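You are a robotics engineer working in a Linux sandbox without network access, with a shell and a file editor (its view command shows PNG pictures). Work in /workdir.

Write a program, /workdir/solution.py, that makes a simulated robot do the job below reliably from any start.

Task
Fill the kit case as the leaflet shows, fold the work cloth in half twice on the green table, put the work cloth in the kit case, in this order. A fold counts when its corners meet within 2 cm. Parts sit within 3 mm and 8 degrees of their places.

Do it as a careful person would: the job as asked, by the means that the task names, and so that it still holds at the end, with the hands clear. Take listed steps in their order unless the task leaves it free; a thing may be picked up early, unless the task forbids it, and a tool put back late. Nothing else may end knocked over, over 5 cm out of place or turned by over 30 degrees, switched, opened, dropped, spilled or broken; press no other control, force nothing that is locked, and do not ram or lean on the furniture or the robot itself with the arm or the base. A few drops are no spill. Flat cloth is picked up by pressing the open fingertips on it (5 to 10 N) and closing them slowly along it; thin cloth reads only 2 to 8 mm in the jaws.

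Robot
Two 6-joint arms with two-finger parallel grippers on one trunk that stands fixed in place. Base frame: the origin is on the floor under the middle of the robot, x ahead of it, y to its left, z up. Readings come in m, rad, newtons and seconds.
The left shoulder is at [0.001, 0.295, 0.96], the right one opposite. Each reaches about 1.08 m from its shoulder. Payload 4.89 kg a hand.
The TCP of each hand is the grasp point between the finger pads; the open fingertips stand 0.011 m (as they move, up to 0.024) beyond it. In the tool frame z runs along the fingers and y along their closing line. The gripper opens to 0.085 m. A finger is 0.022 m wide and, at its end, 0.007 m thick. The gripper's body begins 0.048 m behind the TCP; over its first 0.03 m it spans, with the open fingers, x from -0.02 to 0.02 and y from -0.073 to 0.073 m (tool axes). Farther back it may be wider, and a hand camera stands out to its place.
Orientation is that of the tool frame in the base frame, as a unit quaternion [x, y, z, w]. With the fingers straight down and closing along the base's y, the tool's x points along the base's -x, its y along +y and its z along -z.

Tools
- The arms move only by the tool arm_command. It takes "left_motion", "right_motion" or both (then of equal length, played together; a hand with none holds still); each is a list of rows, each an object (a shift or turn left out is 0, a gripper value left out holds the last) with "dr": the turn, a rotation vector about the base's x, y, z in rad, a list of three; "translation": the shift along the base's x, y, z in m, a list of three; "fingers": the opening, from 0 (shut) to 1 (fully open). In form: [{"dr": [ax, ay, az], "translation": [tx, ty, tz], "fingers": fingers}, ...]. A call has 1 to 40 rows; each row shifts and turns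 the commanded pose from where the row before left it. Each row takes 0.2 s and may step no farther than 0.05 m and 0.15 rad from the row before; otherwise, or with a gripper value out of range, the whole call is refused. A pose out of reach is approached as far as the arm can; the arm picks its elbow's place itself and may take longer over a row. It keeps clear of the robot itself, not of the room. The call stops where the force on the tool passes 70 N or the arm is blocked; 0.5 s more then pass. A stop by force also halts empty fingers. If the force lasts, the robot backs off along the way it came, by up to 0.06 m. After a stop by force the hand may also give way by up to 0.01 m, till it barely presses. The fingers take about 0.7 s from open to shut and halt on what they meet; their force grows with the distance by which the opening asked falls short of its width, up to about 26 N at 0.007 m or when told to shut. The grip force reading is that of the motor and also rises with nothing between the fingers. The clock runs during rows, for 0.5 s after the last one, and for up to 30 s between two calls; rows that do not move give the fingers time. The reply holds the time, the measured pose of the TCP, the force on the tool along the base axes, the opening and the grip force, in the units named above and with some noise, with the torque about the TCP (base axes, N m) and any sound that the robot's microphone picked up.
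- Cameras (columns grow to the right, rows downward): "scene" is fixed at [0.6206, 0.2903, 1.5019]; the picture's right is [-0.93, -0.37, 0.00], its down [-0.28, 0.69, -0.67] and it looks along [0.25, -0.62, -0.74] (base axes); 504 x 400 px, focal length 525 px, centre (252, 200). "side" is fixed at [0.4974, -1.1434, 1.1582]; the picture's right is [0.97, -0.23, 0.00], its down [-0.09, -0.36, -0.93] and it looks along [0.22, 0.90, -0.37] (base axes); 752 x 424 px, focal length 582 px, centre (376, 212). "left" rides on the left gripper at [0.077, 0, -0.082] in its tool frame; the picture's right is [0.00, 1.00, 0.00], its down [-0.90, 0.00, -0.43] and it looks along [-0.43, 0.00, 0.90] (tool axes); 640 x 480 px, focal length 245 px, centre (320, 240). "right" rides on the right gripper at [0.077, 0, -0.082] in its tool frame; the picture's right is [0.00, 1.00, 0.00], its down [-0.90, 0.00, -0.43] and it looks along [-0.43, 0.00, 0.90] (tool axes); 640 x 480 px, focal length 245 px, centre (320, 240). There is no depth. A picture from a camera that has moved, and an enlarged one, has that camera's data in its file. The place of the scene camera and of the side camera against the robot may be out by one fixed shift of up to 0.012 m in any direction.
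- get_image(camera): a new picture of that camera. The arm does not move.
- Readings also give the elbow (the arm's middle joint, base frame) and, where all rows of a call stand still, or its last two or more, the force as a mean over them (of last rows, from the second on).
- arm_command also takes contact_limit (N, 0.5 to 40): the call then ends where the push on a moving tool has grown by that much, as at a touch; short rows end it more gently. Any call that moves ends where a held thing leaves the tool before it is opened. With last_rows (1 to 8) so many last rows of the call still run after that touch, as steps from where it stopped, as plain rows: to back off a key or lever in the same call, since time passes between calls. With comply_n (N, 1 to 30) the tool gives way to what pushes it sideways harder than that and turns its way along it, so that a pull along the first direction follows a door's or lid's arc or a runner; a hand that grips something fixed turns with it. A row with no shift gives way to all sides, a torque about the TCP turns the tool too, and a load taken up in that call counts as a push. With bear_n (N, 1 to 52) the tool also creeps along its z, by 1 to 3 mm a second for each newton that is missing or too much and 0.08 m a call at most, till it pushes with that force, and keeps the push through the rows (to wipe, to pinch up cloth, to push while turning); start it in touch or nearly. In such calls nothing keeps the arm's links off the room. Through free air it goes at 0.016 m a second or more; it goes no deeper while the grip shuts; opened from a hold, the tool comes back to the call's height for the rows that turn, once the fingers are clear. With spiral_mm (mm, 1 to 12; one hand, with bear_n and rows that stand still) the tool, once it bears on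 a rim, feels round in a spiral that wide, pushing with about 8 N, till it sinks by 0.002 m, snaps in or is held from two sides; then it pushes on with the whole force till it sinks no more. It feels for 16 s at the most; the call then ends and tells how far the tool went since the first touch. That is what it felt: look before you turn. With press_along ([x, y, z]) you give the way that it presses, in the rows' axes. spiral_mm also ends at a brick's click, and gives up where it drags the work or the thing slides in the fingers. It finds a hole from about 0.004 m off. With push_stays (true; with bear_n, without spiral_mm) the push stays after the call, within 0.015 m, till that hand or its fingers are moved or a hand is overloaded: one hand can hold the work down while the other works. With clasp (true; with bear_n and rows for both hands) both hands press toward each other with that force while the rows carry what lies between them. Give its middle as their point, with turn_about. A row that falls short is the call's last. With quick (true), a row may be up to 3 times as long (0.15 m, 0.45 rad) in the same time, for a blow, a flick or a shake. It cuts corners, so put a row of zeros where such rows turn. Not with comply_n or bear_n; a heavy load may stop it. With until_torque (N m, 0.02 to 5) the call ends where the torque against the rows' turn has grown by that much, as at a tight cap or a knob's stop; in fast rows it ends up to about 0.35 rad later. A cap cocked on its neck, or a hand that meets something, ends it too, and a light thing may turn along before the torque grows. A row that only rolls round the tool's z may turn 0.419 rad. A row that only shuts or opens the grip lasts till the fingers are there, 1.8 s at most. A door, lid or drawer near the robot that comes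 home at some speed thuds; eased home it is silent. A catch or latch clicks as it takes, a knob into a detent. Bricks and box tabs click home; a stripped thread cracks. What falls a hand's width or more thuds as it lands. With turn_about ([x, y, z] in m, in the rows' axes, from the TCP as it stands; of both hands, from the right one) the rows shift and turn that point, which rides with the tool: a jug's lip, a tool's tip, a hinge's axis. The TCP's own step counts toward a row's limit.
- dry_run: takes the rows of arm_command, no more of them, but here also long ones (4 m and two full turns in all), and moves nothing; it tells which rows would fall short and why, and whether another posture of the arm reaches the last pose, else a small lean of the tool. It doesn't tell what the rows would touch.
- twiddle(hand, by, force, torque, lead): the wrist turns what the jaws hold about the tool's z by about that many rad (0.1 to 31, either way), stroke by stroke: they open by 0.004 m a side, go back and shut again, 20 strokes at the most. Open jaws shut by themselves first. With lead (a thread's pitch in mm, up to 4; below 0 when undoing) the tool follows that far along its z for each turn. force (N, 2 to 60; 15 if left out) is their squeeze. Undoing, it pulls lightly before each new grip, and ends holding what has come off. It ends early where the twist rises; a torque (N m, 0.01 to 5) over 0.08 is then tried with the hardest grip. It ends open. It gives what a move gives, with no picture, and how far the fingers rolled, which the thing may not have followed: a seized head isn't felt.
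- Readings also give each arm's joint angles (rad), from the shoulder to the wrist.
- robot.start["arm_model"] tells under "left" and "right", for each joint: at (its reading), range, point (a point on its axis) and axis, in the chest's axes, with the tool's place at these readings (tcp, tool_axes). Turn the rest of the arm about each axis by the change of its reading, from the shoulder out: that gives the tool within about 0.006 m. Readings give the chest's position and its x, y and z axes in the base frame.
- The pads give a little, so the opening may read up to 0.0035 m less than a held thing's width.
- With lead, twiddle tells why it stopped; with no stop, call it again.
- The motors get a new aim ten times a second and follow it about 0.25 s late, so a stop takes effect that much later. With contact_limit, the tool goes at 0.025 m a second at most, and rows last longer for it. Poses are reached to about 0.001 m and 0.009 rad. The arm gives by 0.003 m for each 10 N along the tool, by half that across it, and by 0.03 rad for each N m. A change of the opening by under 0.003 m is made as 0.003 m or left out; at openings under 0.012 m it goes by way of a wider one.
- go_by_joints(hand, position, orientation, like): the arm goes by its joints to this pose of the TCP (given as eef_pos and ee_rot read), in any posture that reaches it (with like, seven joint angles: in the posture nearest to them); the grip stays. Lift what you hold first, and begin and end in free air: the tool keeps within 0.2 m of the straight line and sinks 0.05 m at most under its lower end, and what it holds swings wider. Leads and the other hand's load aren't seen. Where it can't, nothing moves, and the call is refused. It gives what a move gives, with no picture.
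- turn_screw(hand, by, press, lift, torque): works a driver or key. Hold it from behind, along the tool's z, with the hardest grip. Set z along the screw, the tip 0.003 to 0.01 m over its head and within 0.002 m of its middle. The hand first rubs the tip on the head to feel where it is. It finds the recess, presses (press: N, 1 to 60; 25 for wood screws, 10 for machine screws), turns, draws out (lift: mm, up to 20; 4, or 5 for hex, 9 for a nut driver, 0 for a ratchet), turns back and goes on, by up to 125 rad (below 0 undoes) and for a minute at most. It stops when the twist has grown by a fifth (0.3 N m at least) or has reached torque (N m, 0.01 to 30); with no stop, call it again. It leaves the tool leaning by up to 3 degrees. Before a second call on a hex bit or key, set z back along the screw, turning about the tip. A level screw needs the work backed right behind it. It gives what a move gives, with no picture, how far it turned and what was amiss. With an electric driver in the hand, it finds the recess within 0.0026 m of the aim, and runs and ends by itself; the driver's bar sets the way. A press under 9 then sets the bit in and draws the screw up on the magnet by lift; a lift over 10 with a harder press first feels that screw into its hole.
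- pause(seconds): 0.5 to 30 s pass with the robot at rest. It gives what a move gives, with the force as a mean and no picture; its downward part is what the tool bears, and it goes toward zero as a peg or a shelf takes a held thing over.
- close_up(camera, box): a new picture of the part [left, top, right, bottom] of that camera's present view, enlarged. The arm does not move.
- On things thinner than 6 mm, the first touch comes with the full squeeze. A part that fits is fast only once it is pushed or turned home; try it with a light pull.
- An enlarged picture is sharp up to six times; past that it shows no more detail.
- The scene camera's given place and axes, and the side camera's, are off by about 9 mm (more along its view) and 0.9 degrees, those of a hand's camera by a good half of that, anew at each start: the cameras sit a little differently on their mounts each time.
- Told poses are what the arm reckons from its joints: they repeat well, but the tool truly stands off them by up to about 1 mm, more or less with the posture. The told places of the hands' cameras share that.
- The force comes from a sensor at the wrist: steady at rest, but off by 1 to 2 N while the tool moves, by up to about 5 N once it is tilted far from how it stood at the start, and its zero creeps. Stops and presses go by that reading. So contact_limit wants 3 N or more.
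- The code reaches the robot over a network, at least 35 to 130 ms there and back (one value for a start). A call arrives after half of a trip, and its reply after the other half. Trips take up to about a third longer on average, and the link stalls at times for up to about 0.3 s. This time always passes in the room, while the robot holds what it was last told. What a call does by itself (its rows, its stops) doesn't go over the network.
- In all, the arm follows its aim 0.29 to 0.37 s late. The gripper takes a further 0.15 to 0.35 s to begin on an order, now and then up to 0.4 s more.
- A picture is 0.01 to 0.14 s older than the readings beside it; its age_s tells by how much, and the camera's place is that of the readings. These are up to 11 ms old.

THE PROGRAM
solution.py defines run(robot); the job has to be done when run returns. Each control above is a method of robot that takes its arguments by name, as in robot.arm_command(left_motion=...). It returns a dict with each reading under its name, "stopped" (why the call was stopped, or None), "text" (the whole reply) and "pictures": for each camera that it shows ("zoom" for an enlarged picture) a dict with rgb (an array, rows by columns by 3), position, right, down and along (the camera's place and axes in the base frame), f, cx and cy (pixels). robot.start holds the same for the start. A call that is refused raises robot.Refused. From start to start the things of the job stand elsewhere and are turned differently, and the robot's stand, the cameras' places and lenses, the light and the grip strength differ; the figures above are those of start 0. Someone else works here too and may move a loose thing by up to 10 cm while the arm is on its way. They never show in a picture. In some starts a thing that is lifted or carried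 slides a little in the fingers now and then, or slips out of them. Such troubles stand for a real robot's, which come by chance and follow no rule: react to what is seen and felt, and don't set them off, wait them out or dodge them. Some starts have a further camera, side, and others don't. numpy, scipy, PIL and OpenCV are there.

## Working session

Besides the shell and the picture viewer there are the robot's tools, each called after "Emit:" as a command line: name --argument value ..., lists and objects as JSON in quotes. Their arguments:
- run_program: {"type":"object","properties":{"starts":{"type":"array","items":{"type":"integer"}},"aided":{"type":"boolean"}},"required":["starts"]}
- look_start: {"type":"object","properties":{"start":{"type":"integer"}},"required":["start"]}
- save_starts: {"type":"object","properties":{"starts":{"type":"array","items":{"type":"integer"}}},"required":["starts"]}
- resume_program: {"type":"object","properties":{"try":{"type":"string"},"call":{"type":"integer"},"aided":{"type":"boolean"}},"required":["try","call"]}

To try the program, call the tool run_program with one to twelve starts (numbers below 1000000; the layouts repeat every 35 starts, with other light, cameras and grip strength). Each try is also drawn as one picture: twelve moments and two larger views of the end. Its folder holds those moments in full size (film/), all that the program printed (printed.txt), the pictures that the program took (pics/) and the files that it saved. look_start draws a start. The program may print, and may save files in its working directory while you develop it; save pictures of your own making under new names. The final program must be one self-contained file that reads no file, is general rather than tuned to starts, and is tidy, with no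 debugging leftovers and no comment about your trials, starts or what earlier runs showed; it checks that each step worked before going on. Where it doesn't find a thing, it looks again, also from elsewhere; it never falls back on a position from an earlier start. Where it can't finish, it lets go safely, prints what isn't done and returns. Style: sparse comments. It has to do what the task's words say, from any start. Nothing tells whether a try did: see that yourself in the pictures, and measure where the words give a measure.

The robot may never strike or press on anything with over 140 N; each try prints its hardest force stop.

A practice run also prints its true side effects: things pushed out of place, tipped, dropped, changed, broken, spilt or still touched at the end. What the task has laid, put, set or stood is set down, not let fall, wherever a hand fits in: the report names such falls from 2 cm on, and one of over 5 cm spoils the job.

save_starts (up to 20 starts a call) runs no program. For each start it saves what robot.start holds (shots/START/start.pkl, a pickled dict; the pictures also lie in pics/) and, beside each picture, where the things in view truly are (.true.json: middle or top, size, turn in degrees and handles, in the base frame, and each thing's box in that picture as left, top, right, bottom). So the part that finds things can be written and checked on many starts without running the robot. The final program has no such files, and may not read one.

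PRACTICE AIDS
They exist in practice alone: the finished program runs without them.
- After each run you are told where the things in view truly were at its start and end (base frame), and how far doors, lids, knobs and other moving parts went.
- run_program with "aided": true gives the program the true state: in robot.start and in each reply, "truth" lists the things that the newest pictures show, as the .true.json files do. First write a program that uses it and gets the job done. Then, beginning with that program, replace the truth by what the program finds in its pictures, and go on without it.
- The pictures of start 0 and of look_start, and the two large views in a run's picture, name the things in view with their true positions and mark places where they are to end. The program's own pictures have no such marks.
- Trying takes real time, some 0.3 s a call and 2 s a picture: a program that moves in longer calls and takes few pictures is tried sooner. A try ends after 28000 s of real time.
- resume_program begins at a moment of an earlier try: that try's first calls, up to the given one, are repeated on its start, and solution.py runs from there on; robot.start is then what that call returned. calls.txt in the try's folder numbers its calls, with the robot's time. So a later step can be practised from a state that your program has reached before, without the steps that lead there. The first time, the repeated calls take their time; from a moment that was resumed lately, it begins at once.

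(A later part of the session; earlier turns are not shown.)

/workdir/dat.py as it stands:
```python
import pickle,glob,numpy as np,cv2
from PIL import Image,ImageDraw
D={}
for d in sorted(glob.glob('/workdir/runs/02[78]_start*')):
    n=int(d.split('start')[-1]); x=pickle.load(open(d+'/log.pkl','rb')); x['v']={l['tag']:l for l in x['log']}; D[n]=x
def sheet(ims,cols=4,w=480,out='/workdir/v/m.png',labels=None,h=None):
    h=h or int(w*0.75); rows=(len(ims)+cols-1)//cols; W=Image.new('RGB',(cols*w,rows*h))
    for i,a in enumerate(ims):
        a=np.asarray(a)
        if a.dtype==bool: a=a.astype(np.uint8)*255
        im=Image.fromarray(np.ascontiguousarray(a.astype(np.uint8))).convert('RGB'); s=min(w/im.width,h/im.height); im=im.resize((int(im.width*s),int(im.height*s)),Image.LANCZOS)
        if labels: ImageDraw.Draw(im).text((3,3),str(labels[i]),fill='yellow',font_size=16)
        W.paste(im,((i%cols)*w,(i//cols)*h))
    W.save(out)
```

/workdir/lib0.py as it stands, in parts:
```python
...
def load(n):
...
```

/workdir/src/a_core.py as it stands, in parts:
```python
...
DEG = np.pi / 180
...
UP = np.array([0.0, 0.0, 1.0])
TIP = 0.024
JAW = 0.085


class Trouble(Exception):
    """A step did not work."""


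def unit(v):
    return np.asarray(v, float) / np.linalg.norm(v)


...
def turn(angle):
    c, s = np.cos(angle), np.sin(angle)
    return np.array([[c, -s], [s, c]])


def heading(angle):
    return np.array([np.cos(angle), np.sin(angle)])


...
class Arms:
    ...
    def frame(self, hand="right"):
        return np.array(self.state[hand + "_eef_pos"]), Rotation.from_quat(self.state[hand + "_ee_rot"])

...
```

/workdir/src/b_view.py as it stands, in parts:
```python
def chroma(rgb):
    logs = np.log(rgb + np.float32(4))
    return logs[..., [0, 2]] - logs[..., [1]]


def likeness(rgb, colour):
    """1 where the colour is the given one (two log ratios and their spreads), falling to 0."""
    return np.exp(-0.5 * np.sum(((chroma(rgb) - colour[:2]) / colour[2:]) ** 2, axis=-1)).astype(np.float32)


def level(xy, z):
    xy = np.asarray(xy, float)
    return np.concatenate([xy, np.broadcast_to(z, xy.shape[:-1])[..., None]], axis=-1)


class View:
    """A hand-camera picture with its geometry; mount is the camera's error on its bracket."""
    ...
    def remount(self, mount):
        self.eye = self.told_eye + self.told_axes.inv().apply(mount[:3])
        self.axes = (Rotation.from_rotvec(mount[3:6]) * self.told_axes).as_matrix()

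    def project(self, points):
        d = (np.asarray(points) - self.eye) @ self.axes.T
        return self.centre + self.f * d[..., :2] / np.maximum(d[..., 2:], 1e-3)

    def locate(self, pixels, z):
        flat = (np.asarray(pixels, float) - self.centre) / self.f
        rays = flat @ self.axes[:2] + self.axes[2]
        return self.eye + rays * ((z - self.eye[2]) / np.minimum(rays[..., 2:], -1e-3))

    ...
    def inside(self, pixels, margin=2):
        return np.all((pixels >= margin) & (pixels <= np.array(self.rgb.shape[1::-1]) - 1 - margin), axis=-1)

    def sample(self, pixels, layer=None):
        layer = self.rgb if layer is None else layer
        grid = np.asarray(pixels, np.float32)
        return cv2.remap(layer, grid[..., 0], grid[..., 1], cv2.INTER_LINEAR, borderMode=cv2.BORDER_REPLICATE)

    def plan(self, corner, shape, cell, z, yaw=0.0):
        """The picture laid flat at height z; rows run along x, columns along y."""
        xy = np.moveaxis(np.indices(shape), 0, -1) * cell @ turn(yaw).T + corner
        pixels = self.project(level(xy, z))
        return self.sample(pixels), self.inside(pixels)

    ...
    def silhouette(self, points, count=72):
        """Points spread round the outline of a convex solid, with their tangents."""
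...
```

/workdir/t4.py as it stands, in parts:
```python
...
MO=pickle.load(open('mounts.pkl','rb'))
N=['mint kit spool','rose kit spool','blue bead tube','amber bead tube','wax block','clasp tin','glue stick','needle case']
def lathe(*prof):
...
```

```bash
cd /workdir && cat > src/c_things.py <<'E'


def circle(radius, count=36):
    angles = np.linspace(0, 2 * np.pi, count, endpoint=False)
    out = heading(angles).T
    return radius * out, out @ turn(np.pi / 2).T


def rectangle(half, count=10):
    """Points along the four sides, anticlockwise and clear of the corners, with their tangents."""
    side = np.c_[np.ones(count), np.linspace(-0.85, 0.85, count)]
    turns = [turn(k * np.pi / 2).T for k in range(4)]
    return np.vstack([side @ t for t in turns]) * half, np.repeat([t[1] for t in turns], count, axis=0)


class Part:
    """A part of the kit: its shape, the coloured ring or disc near its top, its pocket and where it is."""

    def __init__(self, name, size, bevel, colour, mark, pocket):
        self.name, self.colour, self.mark = name, np.array(colour), np.array(mark) / 1000
        self.half, self.height = np.array(size[:2]) / 2000, size[2] / 1000
        self.round = size[0] == size[1]
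        self.pocket = np.array(pocket) / 1000
        rim = circle(1)[0] if self.round else np.array([[1, 1], [1, -1], [-1, 1], [-1, -1]])
        b = bevel / 1000
        self.solid = np.vstack([level(rim * (self.half - inset), z)
                                for inset, z in ((b, 0), (0, b), (0, self.height - b), (b, self.height))])
        self.pos, self.rot = None, Rotation.identity()
        self.seated = False

    def upright(self):
        return self.rot.apply(UP)[2] > 0.9

    def yaw(self):
        ahead = self.rot.apply([1, 0, 0])
        return np.arctan2(ahead[1], ahead[0])

    def middle(self):
        return self.pos + self.rot.apply(UP * self.height / 2)

    def pocket_rim(self):
        points, tangents = circle(self.half[0] + PLAY) if self.round else rectangle(self.half + PLAY)
        return points + self.pocket, tangents

    def in_pocket(self, xy):
        d = np.abs(xy - self.pocket)
        return PLAY + (self.half[0] - np.hypot(*d.T) if self.round else (self.half - d).min(axis=-1))


def kit():
    """The parts in the leaflet's order, with their pockets in the case's frame (mm)."""
    return [
        Part("mint spool", (28.8, 28.8, 44), 0.5, (-0.16, -0.01, 0.05, 0.04), (9, 13.4, 37.6), (-62, -26)),
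        Part("rose spool", (28.8, 28.8, 44), 0.5, (0.32, 0.16, 0.14, 0.08), (9, 13.4, 37.6), (-62, 26)),
        Part("blue bead tube", (21.8, 21.8, 56), 0.6, (-0.52, 0.63, 0.2, 0.2), (0, 10.5, 56), (-62, -72)),
        Part("amber bead tube", (21.8, 21.8, 56), 0.6, (0.5, -1.0, 0.14, 0.24), (0, 10.5, 56), (-62, 72)),
        Part("wax block", (24, 40, 32), 1.4, (0.1, -0.75, 0.1, 0.26), (0, 11.5, 32), (-123, -67)),
        Part("clasp tin", (42, 42, 30), 1.3, (0.0, 0.02, 0.06, 0.07), (0, 20.7, 29.5), (-123, 68)),
        Part("glue stick", (15.6, 15.6, 62), 1.0, (1.08, -0.13, 0.25, 0.14), (0, 7, 62), (-123, -18)),
        Part("needle case", (15.8, 15.8, 52), 2.0, (0.52, -0.27, 0.12, 0.08), (0, 7.5, 51), (-123, 18)),
    ]


class Case:
    """The kit case; its x runs from the foam to the cloth bay."""

    HALF = np.array([0.16, 0.10])
    FOAM_MIDDLE, FOAM_HALF = np.array([-0.093, 0.0]), np.array([0.062, 0.095])
    BAY = np.array([0.064, 0.0])

    def __init__(self, xy, yaw):
        self.xy, self.yaw = np.array(xy), yaw

    def world(self, local):
        return np.asarray(local) @ turn(self.yaw).T + self.xy

    def local(self, xy):
        return (np.asarray(xy)[..., :2] - self.xy) @ turn(self.yaw)

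    def wood_edges(self, view, parts):
        """The visible borders between wood and foam, in the case's frame, with the wood on their left."""
        rim, along = rectangle(self.FOAM_HALF, 16)
        facing = np.sum((self.local(view.eye) - self.FOAM_MIDDLE - rim) * (along @ turn(np.pi / 2).T), axis=1) > 0
        points, tangents = [level(rim + self.FOAM_MIDDLE, np.where(facing, FOAM, RIM))], [-along]
        for part in parts:
            rim, along = part.pocket_rim()
            for z, other in ((FOAM, FLOOR), (FLOOR, FOAM)) * (not part.seated):
                through = view.locate(view.project(level(self.world(rim), z)), other)
                seen = part.in_pocket(self.local(through)) > 0.0012
                points.append(level(rim[seen], z))
                tangents.append(along[seen])
        return np.vstack(points), np.vstack(tangents)

    def measure(self, view, parts, reach):
        points, tangents = self.wood_edges(view, parts)
        world = level(self.world(points[:, :2]), points[:, 2])
        pixels = reach * view.scale(level(self.world(self.FOAM_MIDDLE), FOAM))
        found, normal, strength = view.edges(view.rgb[..., 0] - 0.7 * view.rgb[..., 2], world,
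                                             level(tangents @ turn(self.yaw).T, 0), max(2.0, pixels))
        return points[strength > 2], found[strength > 2], normal[strength > 2]

    def misfit(self, view, points, found, normal):
        return np.sum((view.project(level(self.world(points[:, :2]), points[:, 2])) - found) * normal, axis=1)

    def refine(self, view, parts, reaches=(0.005, 0.002, 0.001)):
        """Fits the case to one view; returns the number of edge points that agree."""
        scale = view.scale(level(self.world(self.FOAM_MIDDLE), FOAM))
        for reach in reaches:
            edges = self.measure(view, parts, reach)
            if len(edges[0]) < 20:
                return 0
            fit = least_squares(lambda q: Case(q[:2], q[2]).misfit(view, *edges), [*self.xy, self.yaw],
                                loss="cauchy", f_scale=max(0.4, reach * scale / 5), x_scale=1e-3)
            self.xy, self.yaw = fit.x[:2], fit.x[2]
        return int(np.sum(np.abs(fit.fun) < max(0.8, 0.0004 * scale)))


def find_case(view, near, span):
    """Matches the pattern of dark foam and wood over places and turns."""
    cell, size = 0.002, 181
    count = int(2 * span / cell) + size
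    corner = np.asarray(near) - count // 2 * cell
    flat, seen = view.plan(corner, (count, count), cell, FOAM)
    foam = likeness(flat, FOAM_COLOUR) * (flat[..., 1] < 110) * (flat[..., 1] > 35)
    layer = ((foam - likeness(flat, WOOD_COLOUR)) * seen).astype(np.float32)
    grid = (np.moveaxis(np.indices((size, size)), 0, -1) - size // 2) * cell
    best = (0.0, None)
    for yaw in np.arange(-45, 46, 2.5) * DEG:
        local = grid @ turn(yaw)
        pattern = np.all(np.abs(local) < Case.HALF, axis=-1) * np.where(local[..., 0] > 0, -0.3, -1.0)
        pattern[np.all(np.abs(local - Case.FOAM_MIDDLE) < Case.FOAM_HALF, axis=-1)] = 1
        score = cv2.matchTemplate(layer, (pattern / np.abs(pattern).sum()).astype(np.float32), cv2.TM_CCORR)
        if score.max() > best[0]:
            peak = np.array(np.unravel_index(score.argmax(), score.shape))
            best = (score.max(), Case(corner + (peak + size // 2) * cell, yaw))
    return best[1] if best[0] > 0.2 else None


def fit_mount(views, case, parts):
    """Finds the camera's error on its bracket from views of the empty pockets, and with it the case."""
    sights = []
    for view in views:
        alone = find_case(view, case.xy, 0.04)
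        if alone and alone.refine(view, parts, (0.008, 0.004, 0.002)) > 40:
            sights.append((view, alone.measure(view, parts, 0.002)))
    if len(sights) < len(views):
        return None

    def misfit(q):
        for view, _ in sights:
            view.remount(q[:6])
        return np.concatenate([Case(q[6:8], q[8]).misfit(view, *edges) for view, edges in sights] + [15 * q[:6]])

    q = np.r_[np.zeros(6), case.xy, case.yaw]
    for spread in (2.0, 0.4):
        q = least_squares(misfit, q, loss="cauchy", f_scale=spread, x_scale=1e-3).x
        error = np.median(np.abs(misfit(q)))
        sights = [(view, Case(q[6:8], q[8]).measure(view, parts, 0.001)) for view, _ in sights]
    return (q[:6], Case(q[6:8], q[8])) if error < 0.5 else None


def contour(view, part, pos, rot):
    """The part's outline in this view, and the ring of a spool's thread, in the part's own frame."""
    points, tangents = view.silhouette(pos + rot.apply(part.solid))
    points, tangents = rot.inv().apply(points - pos), rot.inv().apply(tangents)
    if part.mark[0] > 0 and unit(view.eye - pos) @ rot.apply(UP) > 0.6:
        ring, along = circle(part.mark[1], 28)
        points, tangents = np.vstack([points, level(ring, part.mark[2])]), np.vstack([tangents, level(along, 0)])
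    return points, tangents


def fit_part(view, part, pos, rot, moves, reaches=(0.002, 0.001, 0.0006)):
    """Fits the outline by the given moves (shift, turn about the middle); returns the share that agrees too."""
    logs, scale, hub = np.log(view.rgb + 20), view.scale(pos), UP * part.height / 2

    def moved(q):
        new = Rotation.from_rotvec(q @ moves[:, 3:]) * rot
        return pos + q @ moves[:, :3] + rot.apply(hub) - new.apply(hub), new

    for reach in reaches:
        points, tangents = contour(view, part, pos, rot)
        found, normal, strength = view.edges(logs, pos + rot.apply(points), rot.apply(tangents), max(2, reach * scale))
        good = strength > 0.012

        def misfit(q):
            p, r = moved(q)
            return np.r_[np.sum((view.project(p + r.apply(points)) - found) * normal, axis=1)[good], q]

        fit = least_squares(misfit, np.zeros(len(moves)), loss="cauchy", f_scale=max(0.4, reach * scale / 4),
                            x_scale=1e-3)
        pos, rot = moved(fit.x)
    return pos, rot, np.sum(np.abs(fit.fun[:good.sum()]) < max(0.7, 0.0003 * scale)) / len(points)


def grain(rgb, blur):
    """Direction of the edges as (cos, sin) of the doubled angle, near unit length wherever there is one."""
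    logs = cv2.GaussianBlur(np.log(rgb + 20), (0, 0), blur)
    gx, gy = (cv2.Sobel(logs, cv2.CV_32F, *order) * blur / 8 for order in ((1, 0), (0, 1)))
    xx, yy, xy = (gx * gx).sum(axis=2), (gy * gy).sum(axis=2), (gx * gy).sum(axis=2)
    return np.dstack([xx - yy, 2 * xy]) / (xx + yy + 0.02 ** 2)[..., None]


def support(view, field, points, tangents):
    """How well the picture's edges run along each of several contours."""
    at = view.project(points)
    along = view.project(points + 1e-4 * tangents) - at
    double = 2 * np.arctan2(along[..., 1], along[..., 0])
    seen = view.sample(at, field)
    return -np.mean((seen[..., 0] * np.cos(double) + seen[..., 1] * np.sin(double)) * view.inside(at), axis=-1)


def mark_share(view, part, pos, rot):
    radii = np.linspace(part.mark[0] + 0.001, part.mark[1] - 0.0015, 4)
    pixels = view.project(pos + rot.apply(level(np.vstack([circle(r, 16)[0] for r in radii]), part.mark[2])))
    return float(np.mean(likeness(view.sample(pixels[None])[0], part.colour) * view.inside(pixels)))


def find_standing(view, part, near, span):
    """Looks for the part standing within span of near; returns score, place and turn."""
    cell, (inner, outer, height) = 0.001, part.mark
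    count, corner = int(2 * span / cell) + 1, np.asarray(near[:2]) - span
    flat, seen = view.plan(corner, (count, count), cell, TRAY + height)
    down, across = (np.indices((51, 51)) - 25) * cell
    radius, double = np.hypot(down, across), 2 * np.arctan2(down, across)
    disc, ring = (radius >= inner) & (radius < outer - 0.0005), np.abs(radius - outer) < 0.0008
    field = grain(flat, 0.9) * seen[..., None]
    edge = sum(cv2.filter2D(field[..., i], -1, ring * f(double) / ring.sum()) for i, f in enumerate((np.cos, np.sin)))
    score = cv2.filter2D(likeness(flat, part.colour) * seen, -1, disc / disc.sum()) * (0.1 + np.maximum(edge, 0))
    peaks = np.argwhere((score == ndimage.maximum_filter(score, 15)) & (score > max(0.04, 0.4 * score.max())))
    best = (0.0, None, None)
    shifts = level(np.mgrid[-5:6, -5:6].reshape(2, -1).T * 0.001, 0)
    for peak in sorted(peaks, key=lambda p: -score[tuple(p)])[:4]:
        pos, tries = level(corner + peak * cell, TRAY), []
        field = grain(view.rgb, max(0.8, 0.0006 * view.scale(pos)))
        for yaw in [part.yaw()] if part.round else np.arange(0, 180, 6) * DEG:
            rot = Rotation.from_rotvec(UP * yaw)
            points, tangents = contour(view, part, pos, rot)
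            for shift in shifts[:1] * 0 if part.round else shifts[5::55] @ [[0, 0, 0], [0, 0, 0], [0, 0, 0]]:
                pass
            fits = support(view, field, pos + rot.apply(points) + shifts[:, None], rot.apply(tangents))
            tries.append((fits.max(), pos + shifts[fits.argmax()], rot))
        _, pos, rot = max(tries, key=lambda t: t[0])
        pos, rot, share = fit_part(view, part, pos, rot, np.eye(6)[[0, 1] if part.round else [0, 1, 5]])
        best = max(best, (share * mark_share(view, part, pos, rot), pos, rot), key=lambda t: t[0])
    return best
E
python3 - <<'E'
s=open('/workdir/src/c_things.py').read()
s=s.replace("""            for shift in shifts[:1] * 0 if part.round else shifts[5::55] @ [[0, 0, 0], [0, 0, 0], [0, 0, 0]]:
                pass
""","")
open('/workdir/src/c_things.py','w').write(s)
s=open('/workdir/src/a_core.py').read()
s=s.replace("JAW = 0.085\n","""JAW = 0.085
TABLE, TRAY, FLOOR, FOAM, RIM = 0.740, 0.744, 0.746, 0.760, 0.770
PLAY = 0.0007
TABLE_COLOUR = np.array([173, 195, 178])
FOAM_COLOUR = np.array([-0.03, 0.07, 0.1, 0.1])
WOOD_COLOUR = np.array([0.2, -0.35, 0.12, 0.16])
CLOTH_COLOUR = np.array([0.53, -0.46, 0.14, 0.2])
""")
open('/workdir/src/a_core.py','w').write(s)
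E
cat >> src/b_view.py <<'E'


def balance(view):
    """Gains that give the green table, the commonest colour in front of the robot, its own colour."""
    flat, seen = view.plan([0.63, -0.55], (60, 160), 0.005, TABLE)
    pixels = flat[seen & (flat[..., 1] > 70)]
    ratios = chroma(pixels)
    counts, a, b = np.histogram2d(*ratios.T, bins=60, range=[(-0.45, 0.15), (-0.4, 0.2)])
    i, j = np.unravel_index(ndimage.gaussian_filter(counts, 2).argmax(), counts.shape)
    return TABLE_COLOUR / np.median(pixels[np.linalg.norm(ratios - [a[i], b[j]], axis=1) < 0.04], axis=0)
E
cat > dev.py <<'E'
from dat import *
import time
exec(''.join(open(f).read() for f in sorted(glob.glob('/workdir/src/[a-w]_*.py'))))
np.set_printoptions(suppress=True,linewidth=200)
NAMES=['mint kit spool','rose kit spool','blue bead tube','amber bead tube','wax block','clasp tin','glue stick','needle case']
E
cat > t6.py <<'E'
from dev import *
MO=pickle.load(open('mounts.pkl','rb')); E={}; G={}
for n in D:
    t0=time.process_time(); V=D[n]['v']; T=D[n]['T']; parts=kit()
    gain=balance(View(V['survey']['pic'],np.zeros(6))); G[n]=gain
    case=find_case(View(V['survey']['pic'],np.zeros(6),gain),(0.8,-0.2),0.3); k=T['kit case']; c0=np.r_[k['centre'][:2],(k['yaw']+90)*DEG]
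    e0=(np.r_[case.xy,case.yaw]-c0)*[1e3,1e3,57.3]
    views=[View(V['cal%d'%i]['pic'],np.zeros(6),gain) for i in range(4)]
    mo,case=fit_mount(views,case,parts)
    res=[]
    for v in views:
        p,f,nr=case.measure(v,[],0.002); r=case.misfit(v,p,f,nr)/v.scale(level(case.xy,FOAM))*1e3
        res.append(np.c_[p,r])
    res=np.vstack(res); E.setdefault('w',[]).append(res)
    print(n,gain.round(2),e0.round(1),((np.r_[case.xy,case.yaw]-c0)*[1e3,1e3,57.3]).round(1),((mo-MO[n])*[1e3,1e3,1e3,57,57,57]).round(2),round(time.process_time()-t0,1))
    for part,k in zip(parts,NAMES):
        c=np.array(T[k]['centre']); row=[]
        for tag,near,span in(('survey',(0.8,-0.05),0.2),('tray',(0.8,-0.05),0.2),(k,c+0.01,0.06)):
            v=View(V[tag]['pic'],mo,gain); s,pos,rot=find_standing(v,part,near,span)
            row+=[s,np.linalg.norm(pos[:2]-c[:2])*1e3 if pos is not None else 99]
        row.append((fit_part(v,part,pos,rot,np.eye(6)[:3])[0][2]-TRAY)*1e3)
        E.setdefault(k,[]).append(row)
w=np.vstack(E['w'])
for name,m in(('near',w[:,0]<-0.154),('far',w[:,0]>-0.032),('left',w[:,1]>0.094),('right',w[:,1]<-0.094)):
    print(name,[(z,(m&(w[:,2]==z)).sum(),np.percentile(w[m&(w[:,2]==z),3],[25,50,75]).round(2)) for z in(FOAM,RIM) if (m&(w[:,2]==z)).any()])
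for k in NAMES: e=np.array(E[k]); print(k.ljust(16),'min',e.min(0).round(2),'max',e.max(0).round(2))
pickle.dump(G,open('gains.pkl','wb'))
E
time python3 t6.py
```

```text
0 [1.01 1.01 1.05] [8. 1. 0.] [0.4 1.1 0.4] [-0.14  0.16  0.54 -0.06 -0.04  0.03] 1.0
1 [0.99 0.95 0.96] [ 0.   0.  -1.5] [ 0.3  1.  -0.5] [-0.47  0.44  1.52 -0.22 -0.1   0.05] 1.0
14 [0.98 1.03 1.13] [-2. -1.  0.] [-2.8  0.1  0.4] [-0.09 -0.07 -0.25  0.   -0.03  0.04] 0.9
18 [0.99 1.05 1.07] [2.  5.  0.5] [0.9 0.7 0. ] [-0.23  0.15  0.72 -0.09 -0.05  0.04] 0.9Traceback (most recent call last):
  File "/workdir/t6.py", line 9, in <module>
    mo,case=fit_mount(views,case,parts)
    ^^^^^^^
TypeError: cannot unpack non-iterable NoneType object

real	0m19.510s
user	0m18.252s
sys	0m0.949s
```

```bash
cd /workdir && cat > t7.py <<'E'
from dev import *
MO=pickle.load(open('mounts.pkl','rb')); W=[]
for n in D:
    V=D[n]['v']; parts=kit(); gain=balance(View(V['survey']['pic'],np.zeros(6)))
    k=D[n]['T']['kit case']; c0=Case(k['centre'][:2],(k['yaw']+90)*DEG); out=[]
    for i in range(4):
        v=View(V['cal%d'%i]['pic'],np.zeros(6),gain); c=find_case(v,c0.xy,0.04)
        out.append((None if c is None else (((c.xy-c0.xy)*1e3).round(0).tolist(),round((c.yaw-c0.yaw)/DEG,1),c.refine(v,parts,(0.008,0.004,0.002)))))
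        v.remount(MO[n]); c=Case(c0.xy,c0.yaw); c.FOAM_HALF=np.array([1,1.]); 
        Case.FOAM_HALF,old=np.array([1,1.]),Case.FOAM_HALF; c.refine(v,parts); Case.FOAM_HALF=old; c=Case(c.xy,c.yaw)
        p,f,nr=c.measure(v,[],0.003); W.append(np.c_[p,c.misfit(v,p,f,nr)/v.scale(level(c.world(c.FOAM_MIDDLE),FOAM))*1e3])
    print(n,gain.round(2),out)
w=np.vstack(W)
for name,m in(('near',w[:,0]<-0.154),('far',w[:,0]>-0.033),('left',w[:,1]>0.093),('right',w[:,1]<-0.093)):
    print(name,[(z,(m&(w[:,2]==z)).sum(),np.percentile(w[m&(w[:,2]==z),3],[25,50,75]).round(2)) for z in(FOAM,RIM) if (m&(w[:,2]==z)).any()])
E
python3 t7.py
```

```text
0 [1.01 1.01 1.05] [([4.0, -4.0], np.float64(0.0), 153), ([8.0, 2.0], np.float64(0.0), 250), ([2.0, 6.0], np.float64(0.0), 120), ([-4.0, 4.0], np.float64(0.0), 135)]
1 [0.99 0.95 0.96] [([0.0, -2.0], np.float64(-1.5), 50), ([2.0, 0.0], np.float64(-1.5), 73), ([0.0, 2.0], np.float64(-1.5), 62), ([0.0, 0.0], np.float64(-1.5), 69)]
14 [0.98 1.03 1.13] [([-4.0, -4.0], np.float64(0.0), 102), ([-2.0, -4.0], np.float64(0.0), 130), ([0.0, 2.0], np.float64(0.0), 86), ([-2.0, 4.0], np.float64(0.0), 104)]
18 [0.99 1.05 1.07] [([0.0, -4.0], np.float64(0.5), 48), ([0.0, -2.0], np.float64(0.5), 46), ([2.0, 6.0], np.float64(0.5), 44), ([0.0, 8.0], np.float64(0.5), 51)]
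19 [1.   0.91 0.86] [([-2.0, -12.0], np.float64(0.5), 38), ([-2.0, -10.0], np.float64(0.5), 40), ([6.0, 4.0], np.float64(0.5), 39), ([0.0, 10.0], np.float64(0.5), 43)]
2 [0.91 0.92 0.93] [([-2.0, -8.0], np.float64(0.0), 122), ([4.0, -6.0], np.float64(0.0), 130), ([6.0, 0.0], np.float64(0.0), 133), ([4.0, 4.0], np.float64(0.0), 147)]
22 [1.01 1.03 1.1 ] [([-2.0, -16.0], np.float64(-0.5), 43), ([6.0, -4.0], np.float64(-0.5), 44), ([8.0, 8.0], np.float64(-0.5), 50), ([2.0, 8.0], np.float64(-0.5), 51)]
33 [0.93 0.96 1.02] [([4.0, 0.0], np.float64(-1.0), 80), ([4.0, 8.0], np.float64(1.5), 133), ([-2.0, 4.0], np.float64(-1.0), 93), ([-4.0, 2.0], np.float64(1.5), 81)]
5 [1.08 1.1  1.16] [([0.0, 0.0], np.float64(0.0), 165), ([0.0, 0.0], np.float64(0.0), 198), ([0.0, 2.0], np.float64(0.0), 133), ([-2.0, 2.0], np.float64(0.0), 142)]
6 [0.98 1.04 1.11] [([0.0, 2.0], np.float64(0.5), 160), ([0.0, 2.0], np.float64(0.5), 221), ([-2.0, 0.0], np.float64(0.5), 138), ([-2.0, 0.0], np.float64(0.5), 173)]
near [(0.76, np.int64(439), array([0.31, 0.41, 0.53])), (0.77, np.int64(160), array([0.51, 0.61, 0.71]))]
far [(0.76, np.int64(634), array([-0.54, -0.37, -0.17]))]
left [(0.76, np.int64(568), array([0.6 , 0.83, 1.09]))]
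right [(0.76, np.int64(529), array([0.54, 0.74, 1.5 ]))]
```

```bash
cd /workdir && python3 - <<'E'
s=open('src/c_things.py').read()
s=s.replace("np.array([-0.093, 0.0]), np.array([0.062, 0.095])","np.array([-0.0935, 0.0]), np.array([0.062, 0.0957])")
s=s.replace("""        return np.sum((view.project(level(self.world(points[:, :2]), points[:, 2])) - found) * normal, axis=1)
""","""        wall = np.any(np.abs(points[:, :2] - self.FOAM_MIDDLE) > self.FOAM_HALF - 0.001, axis=1)
        off = view.project(level(self.world(points[:, :2]), points[:, 2])) - found
        return np.sum(off * normal, axis=1) * np.where(wall, 0.4, 1)
""")
a=s.index("    sights = []\n"); b=s.index("def contour(")
s=s[:a]+'''    cases = [find_case(view, case.xy, 0.04) for view in views]
    if not all(c and c.refine(view, parts, (0.008, 0.004)) > 15 for c, view in zip(cases, views)):
        return None

    def misfit(q):
        for view in views:
            view.remount(q[:6])
        return np.concatenate([Case(q[6:8], q[8]).misfit(v, *e) for v, e in zip(views, edges)] + [15 * q[:6]])

    q = np.r_[np.zeros(6), case.xy, case.yaw]
    for reach in (0.004, 0.002, 0.001):
        edges = [c.measure(view, parts, reach) for c, view in zip(cases, views)]
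        q = least_squares(misfit, q, loss="cauchy", f_scale=400 * reach, x_scale=1e-3).x
        errors = np.abs(misfit(q))
        cases = [Case(q[6:8], q[8])] * len(views)
    return (q[:6], cases[0]) if np.median(errors) < 0.4 and len(errors) > 400 else None


'''+s[b:]
open('src/c_things.py','w').write(s)
E
time python3 t6.py
```

```text
0 [1.01 1.01 1.05] [8. 3. 0.] [0.4 1.1 0.4] [-0.21  0.03  0.24 -0.02 -0.05  0.02] 0.9
1 [0.99 0.95 0.96] [ 0.   0.  -1.5] [ 0.3  0.9 -0.5] [-0.35 -0.02  0.9  -0.11 -0.07  0.03] 0.8
14 [0.98 1.03 1.13] [-2. -1.  0.] [-2.8  0.1  0.4] [-0.09 -0.03 -0.4   0.   -0.04  0.04] 1.0
18 [0.99 1.05 1.07] [2.  5.  0.5] [ 0.9  0.7 -0. ] [-0.11  0.05  0.46 -0.07 -0.03  0.03] 0.9
19 [1.   0.91 0.86] [-1.  -7.   0.5] [-0.5 -1.6  0.4] [-0.16 -0.14  0.17 -0.04 -0.04  0.03] 0.9
2 [0.91 0.92 0.93] [ 7. -4.  0.] [ 0.8 -0.2  0.6] [-0.15  0.04  0.25 -0.01 -0.03 -0.01] 0.9
22 [1.01 1.03 1.1 ] [ 7.  -5.  -0.5] [-0.3  0.3 -0.1] [-0.1   0.14  0.5  -0.04 -0.02 -0.01] 1.0
33 [0.93 0.96 1.02] [2.  9.  1.5] [ 0.5  1.1 -0.1] [-0.29 -0.17  0.15 -0.03 -0.06  0.03] 0.9
5 [1.08 1.1  1.16] [0. 1. 0.] [-0.   1.3  0.1] [-0.05 -0.02 -0.14  0.06 -0.03  0.01] 0.9
6 [0.98 1.04 1.11] [1.  2.  0.5] [-0.4 -0.3  0.3] [-0.06  0.27  0.31 -0.05 -0.02  0.01] 0.9
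near [(0.76, np.int64(439), array([-0.11, -0.07, -0.03])), (0.77, np.int64(160), array([-0.15, -0.13, -0.1 ]))]
far [(0.76, np.int64(634), array([-0.08, -0.03,  0.05]))]
left [(0.76, np.int64(563), array([-0.06,  0.04,  0.17]))]
right [(0.76, np.int64(530), array([-0.15, -0.04,  0.18]))]
mint kit spool   min [ 0.31  0.24  0.3   0.26  0.43  0.42 -1.17] max [ 0.42  2.71  0.39  3.34  0.62  2.85 -0.07]
rose kit spool   min [ 0.36  0.42  0.48  0.39  0.51  0.25 -2.81] max [ 0.52  2.36  0.68  2.42  0.69  2.81 -0.2 ]
blue bead tube   min [ 0.18  0.24  0.63  0.38  0.77  0.4  -1.76] max [ 0.39  4.96  0.91  3.15  0.97  3.1  -0.8 ]
amber bead tube  min [ 0.03  0.53  0.63  0.68  0.7   0.35 -1.67] max [ 0.32  5.9   0.89  3.56  0.93  3.42 -0.9 ]
wax block        min [ 0.53  0.63  0.24  0.73  0.27  0.8  -2.82] max [ 0.93  2.82  0.58  6.67  0.68  2.81 -1.85]
clasp tin        min [ 0.38  0.64  0.24  0.41  0.6   0.37 -1.33] max [  0.88 335.21   0.61 191.9    0.86   2.91  -0.61]
glue stick       min [ 0.22  0.56  0.33  0.09  0.51  0.49 -4.93] max [0.52 4.1  0.44 7.03 0.73 4.29 0.51]
needle case      min [ 0.28  0.45  0.43  0.16  0.64  0.24 -1.1 ] max [0.7  4.14 0.9  3.22 0.85 3.35 0.6 ]
real	0m41.744s
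user	0m39.909s
sys	0m1.626s
```

```bash
cd /workdir && cat > t8.py <<'E'
from dev import *
MO=pickle.load(open('mounts.pkl','rb')); G=pickle.load(open('gains.pkl','rb')); ims=[]
for n in D:
    V=D[n]['v']; T=D[n]['T']; part=kit()[5]; c=np.array(T['clasp tin']['centre'])
    for tag in('survey','tray'):
        v=View(V[tag]['pic'],MO[n],G[n]); s,pos,rot=find_standing(v,part,(0.8,-0.05),0.2)
        if np.linalg.norm(pos[:2]-c[:2])>0.01:
            im=V[tag]['pic']['rgb'].copy()
            for p in v.project(pos+contour(v,part,pos,rot)[0]): cv2.circle(im,tuple(p.astype(int).tolist()),1,(255,0,0),-1)
            ims.append(im); print(n,tag,s,pos)
sheet(ims,4,400)
E
python3 t8.py
```

```text
14 tray 0.27315225866105824 [0.91088362 0.00182342 0.744     ]
18 tray 0.29592598146862453 [0.8898356  0.04429406 0.744     ]
19 survey 0.37058181481228936 [ 0.97790283 -0.00979897  0.744     ]
19 tray 0.369123841325442 [ 0.83726249 -0.06289204  0.744     ]
2 tray 0.2929467360178629 [0.86973032 0.09481498 0.744     ]
6 tray 0.2480575442314148 [0.85980973 0.04037452 0.744     ]
```

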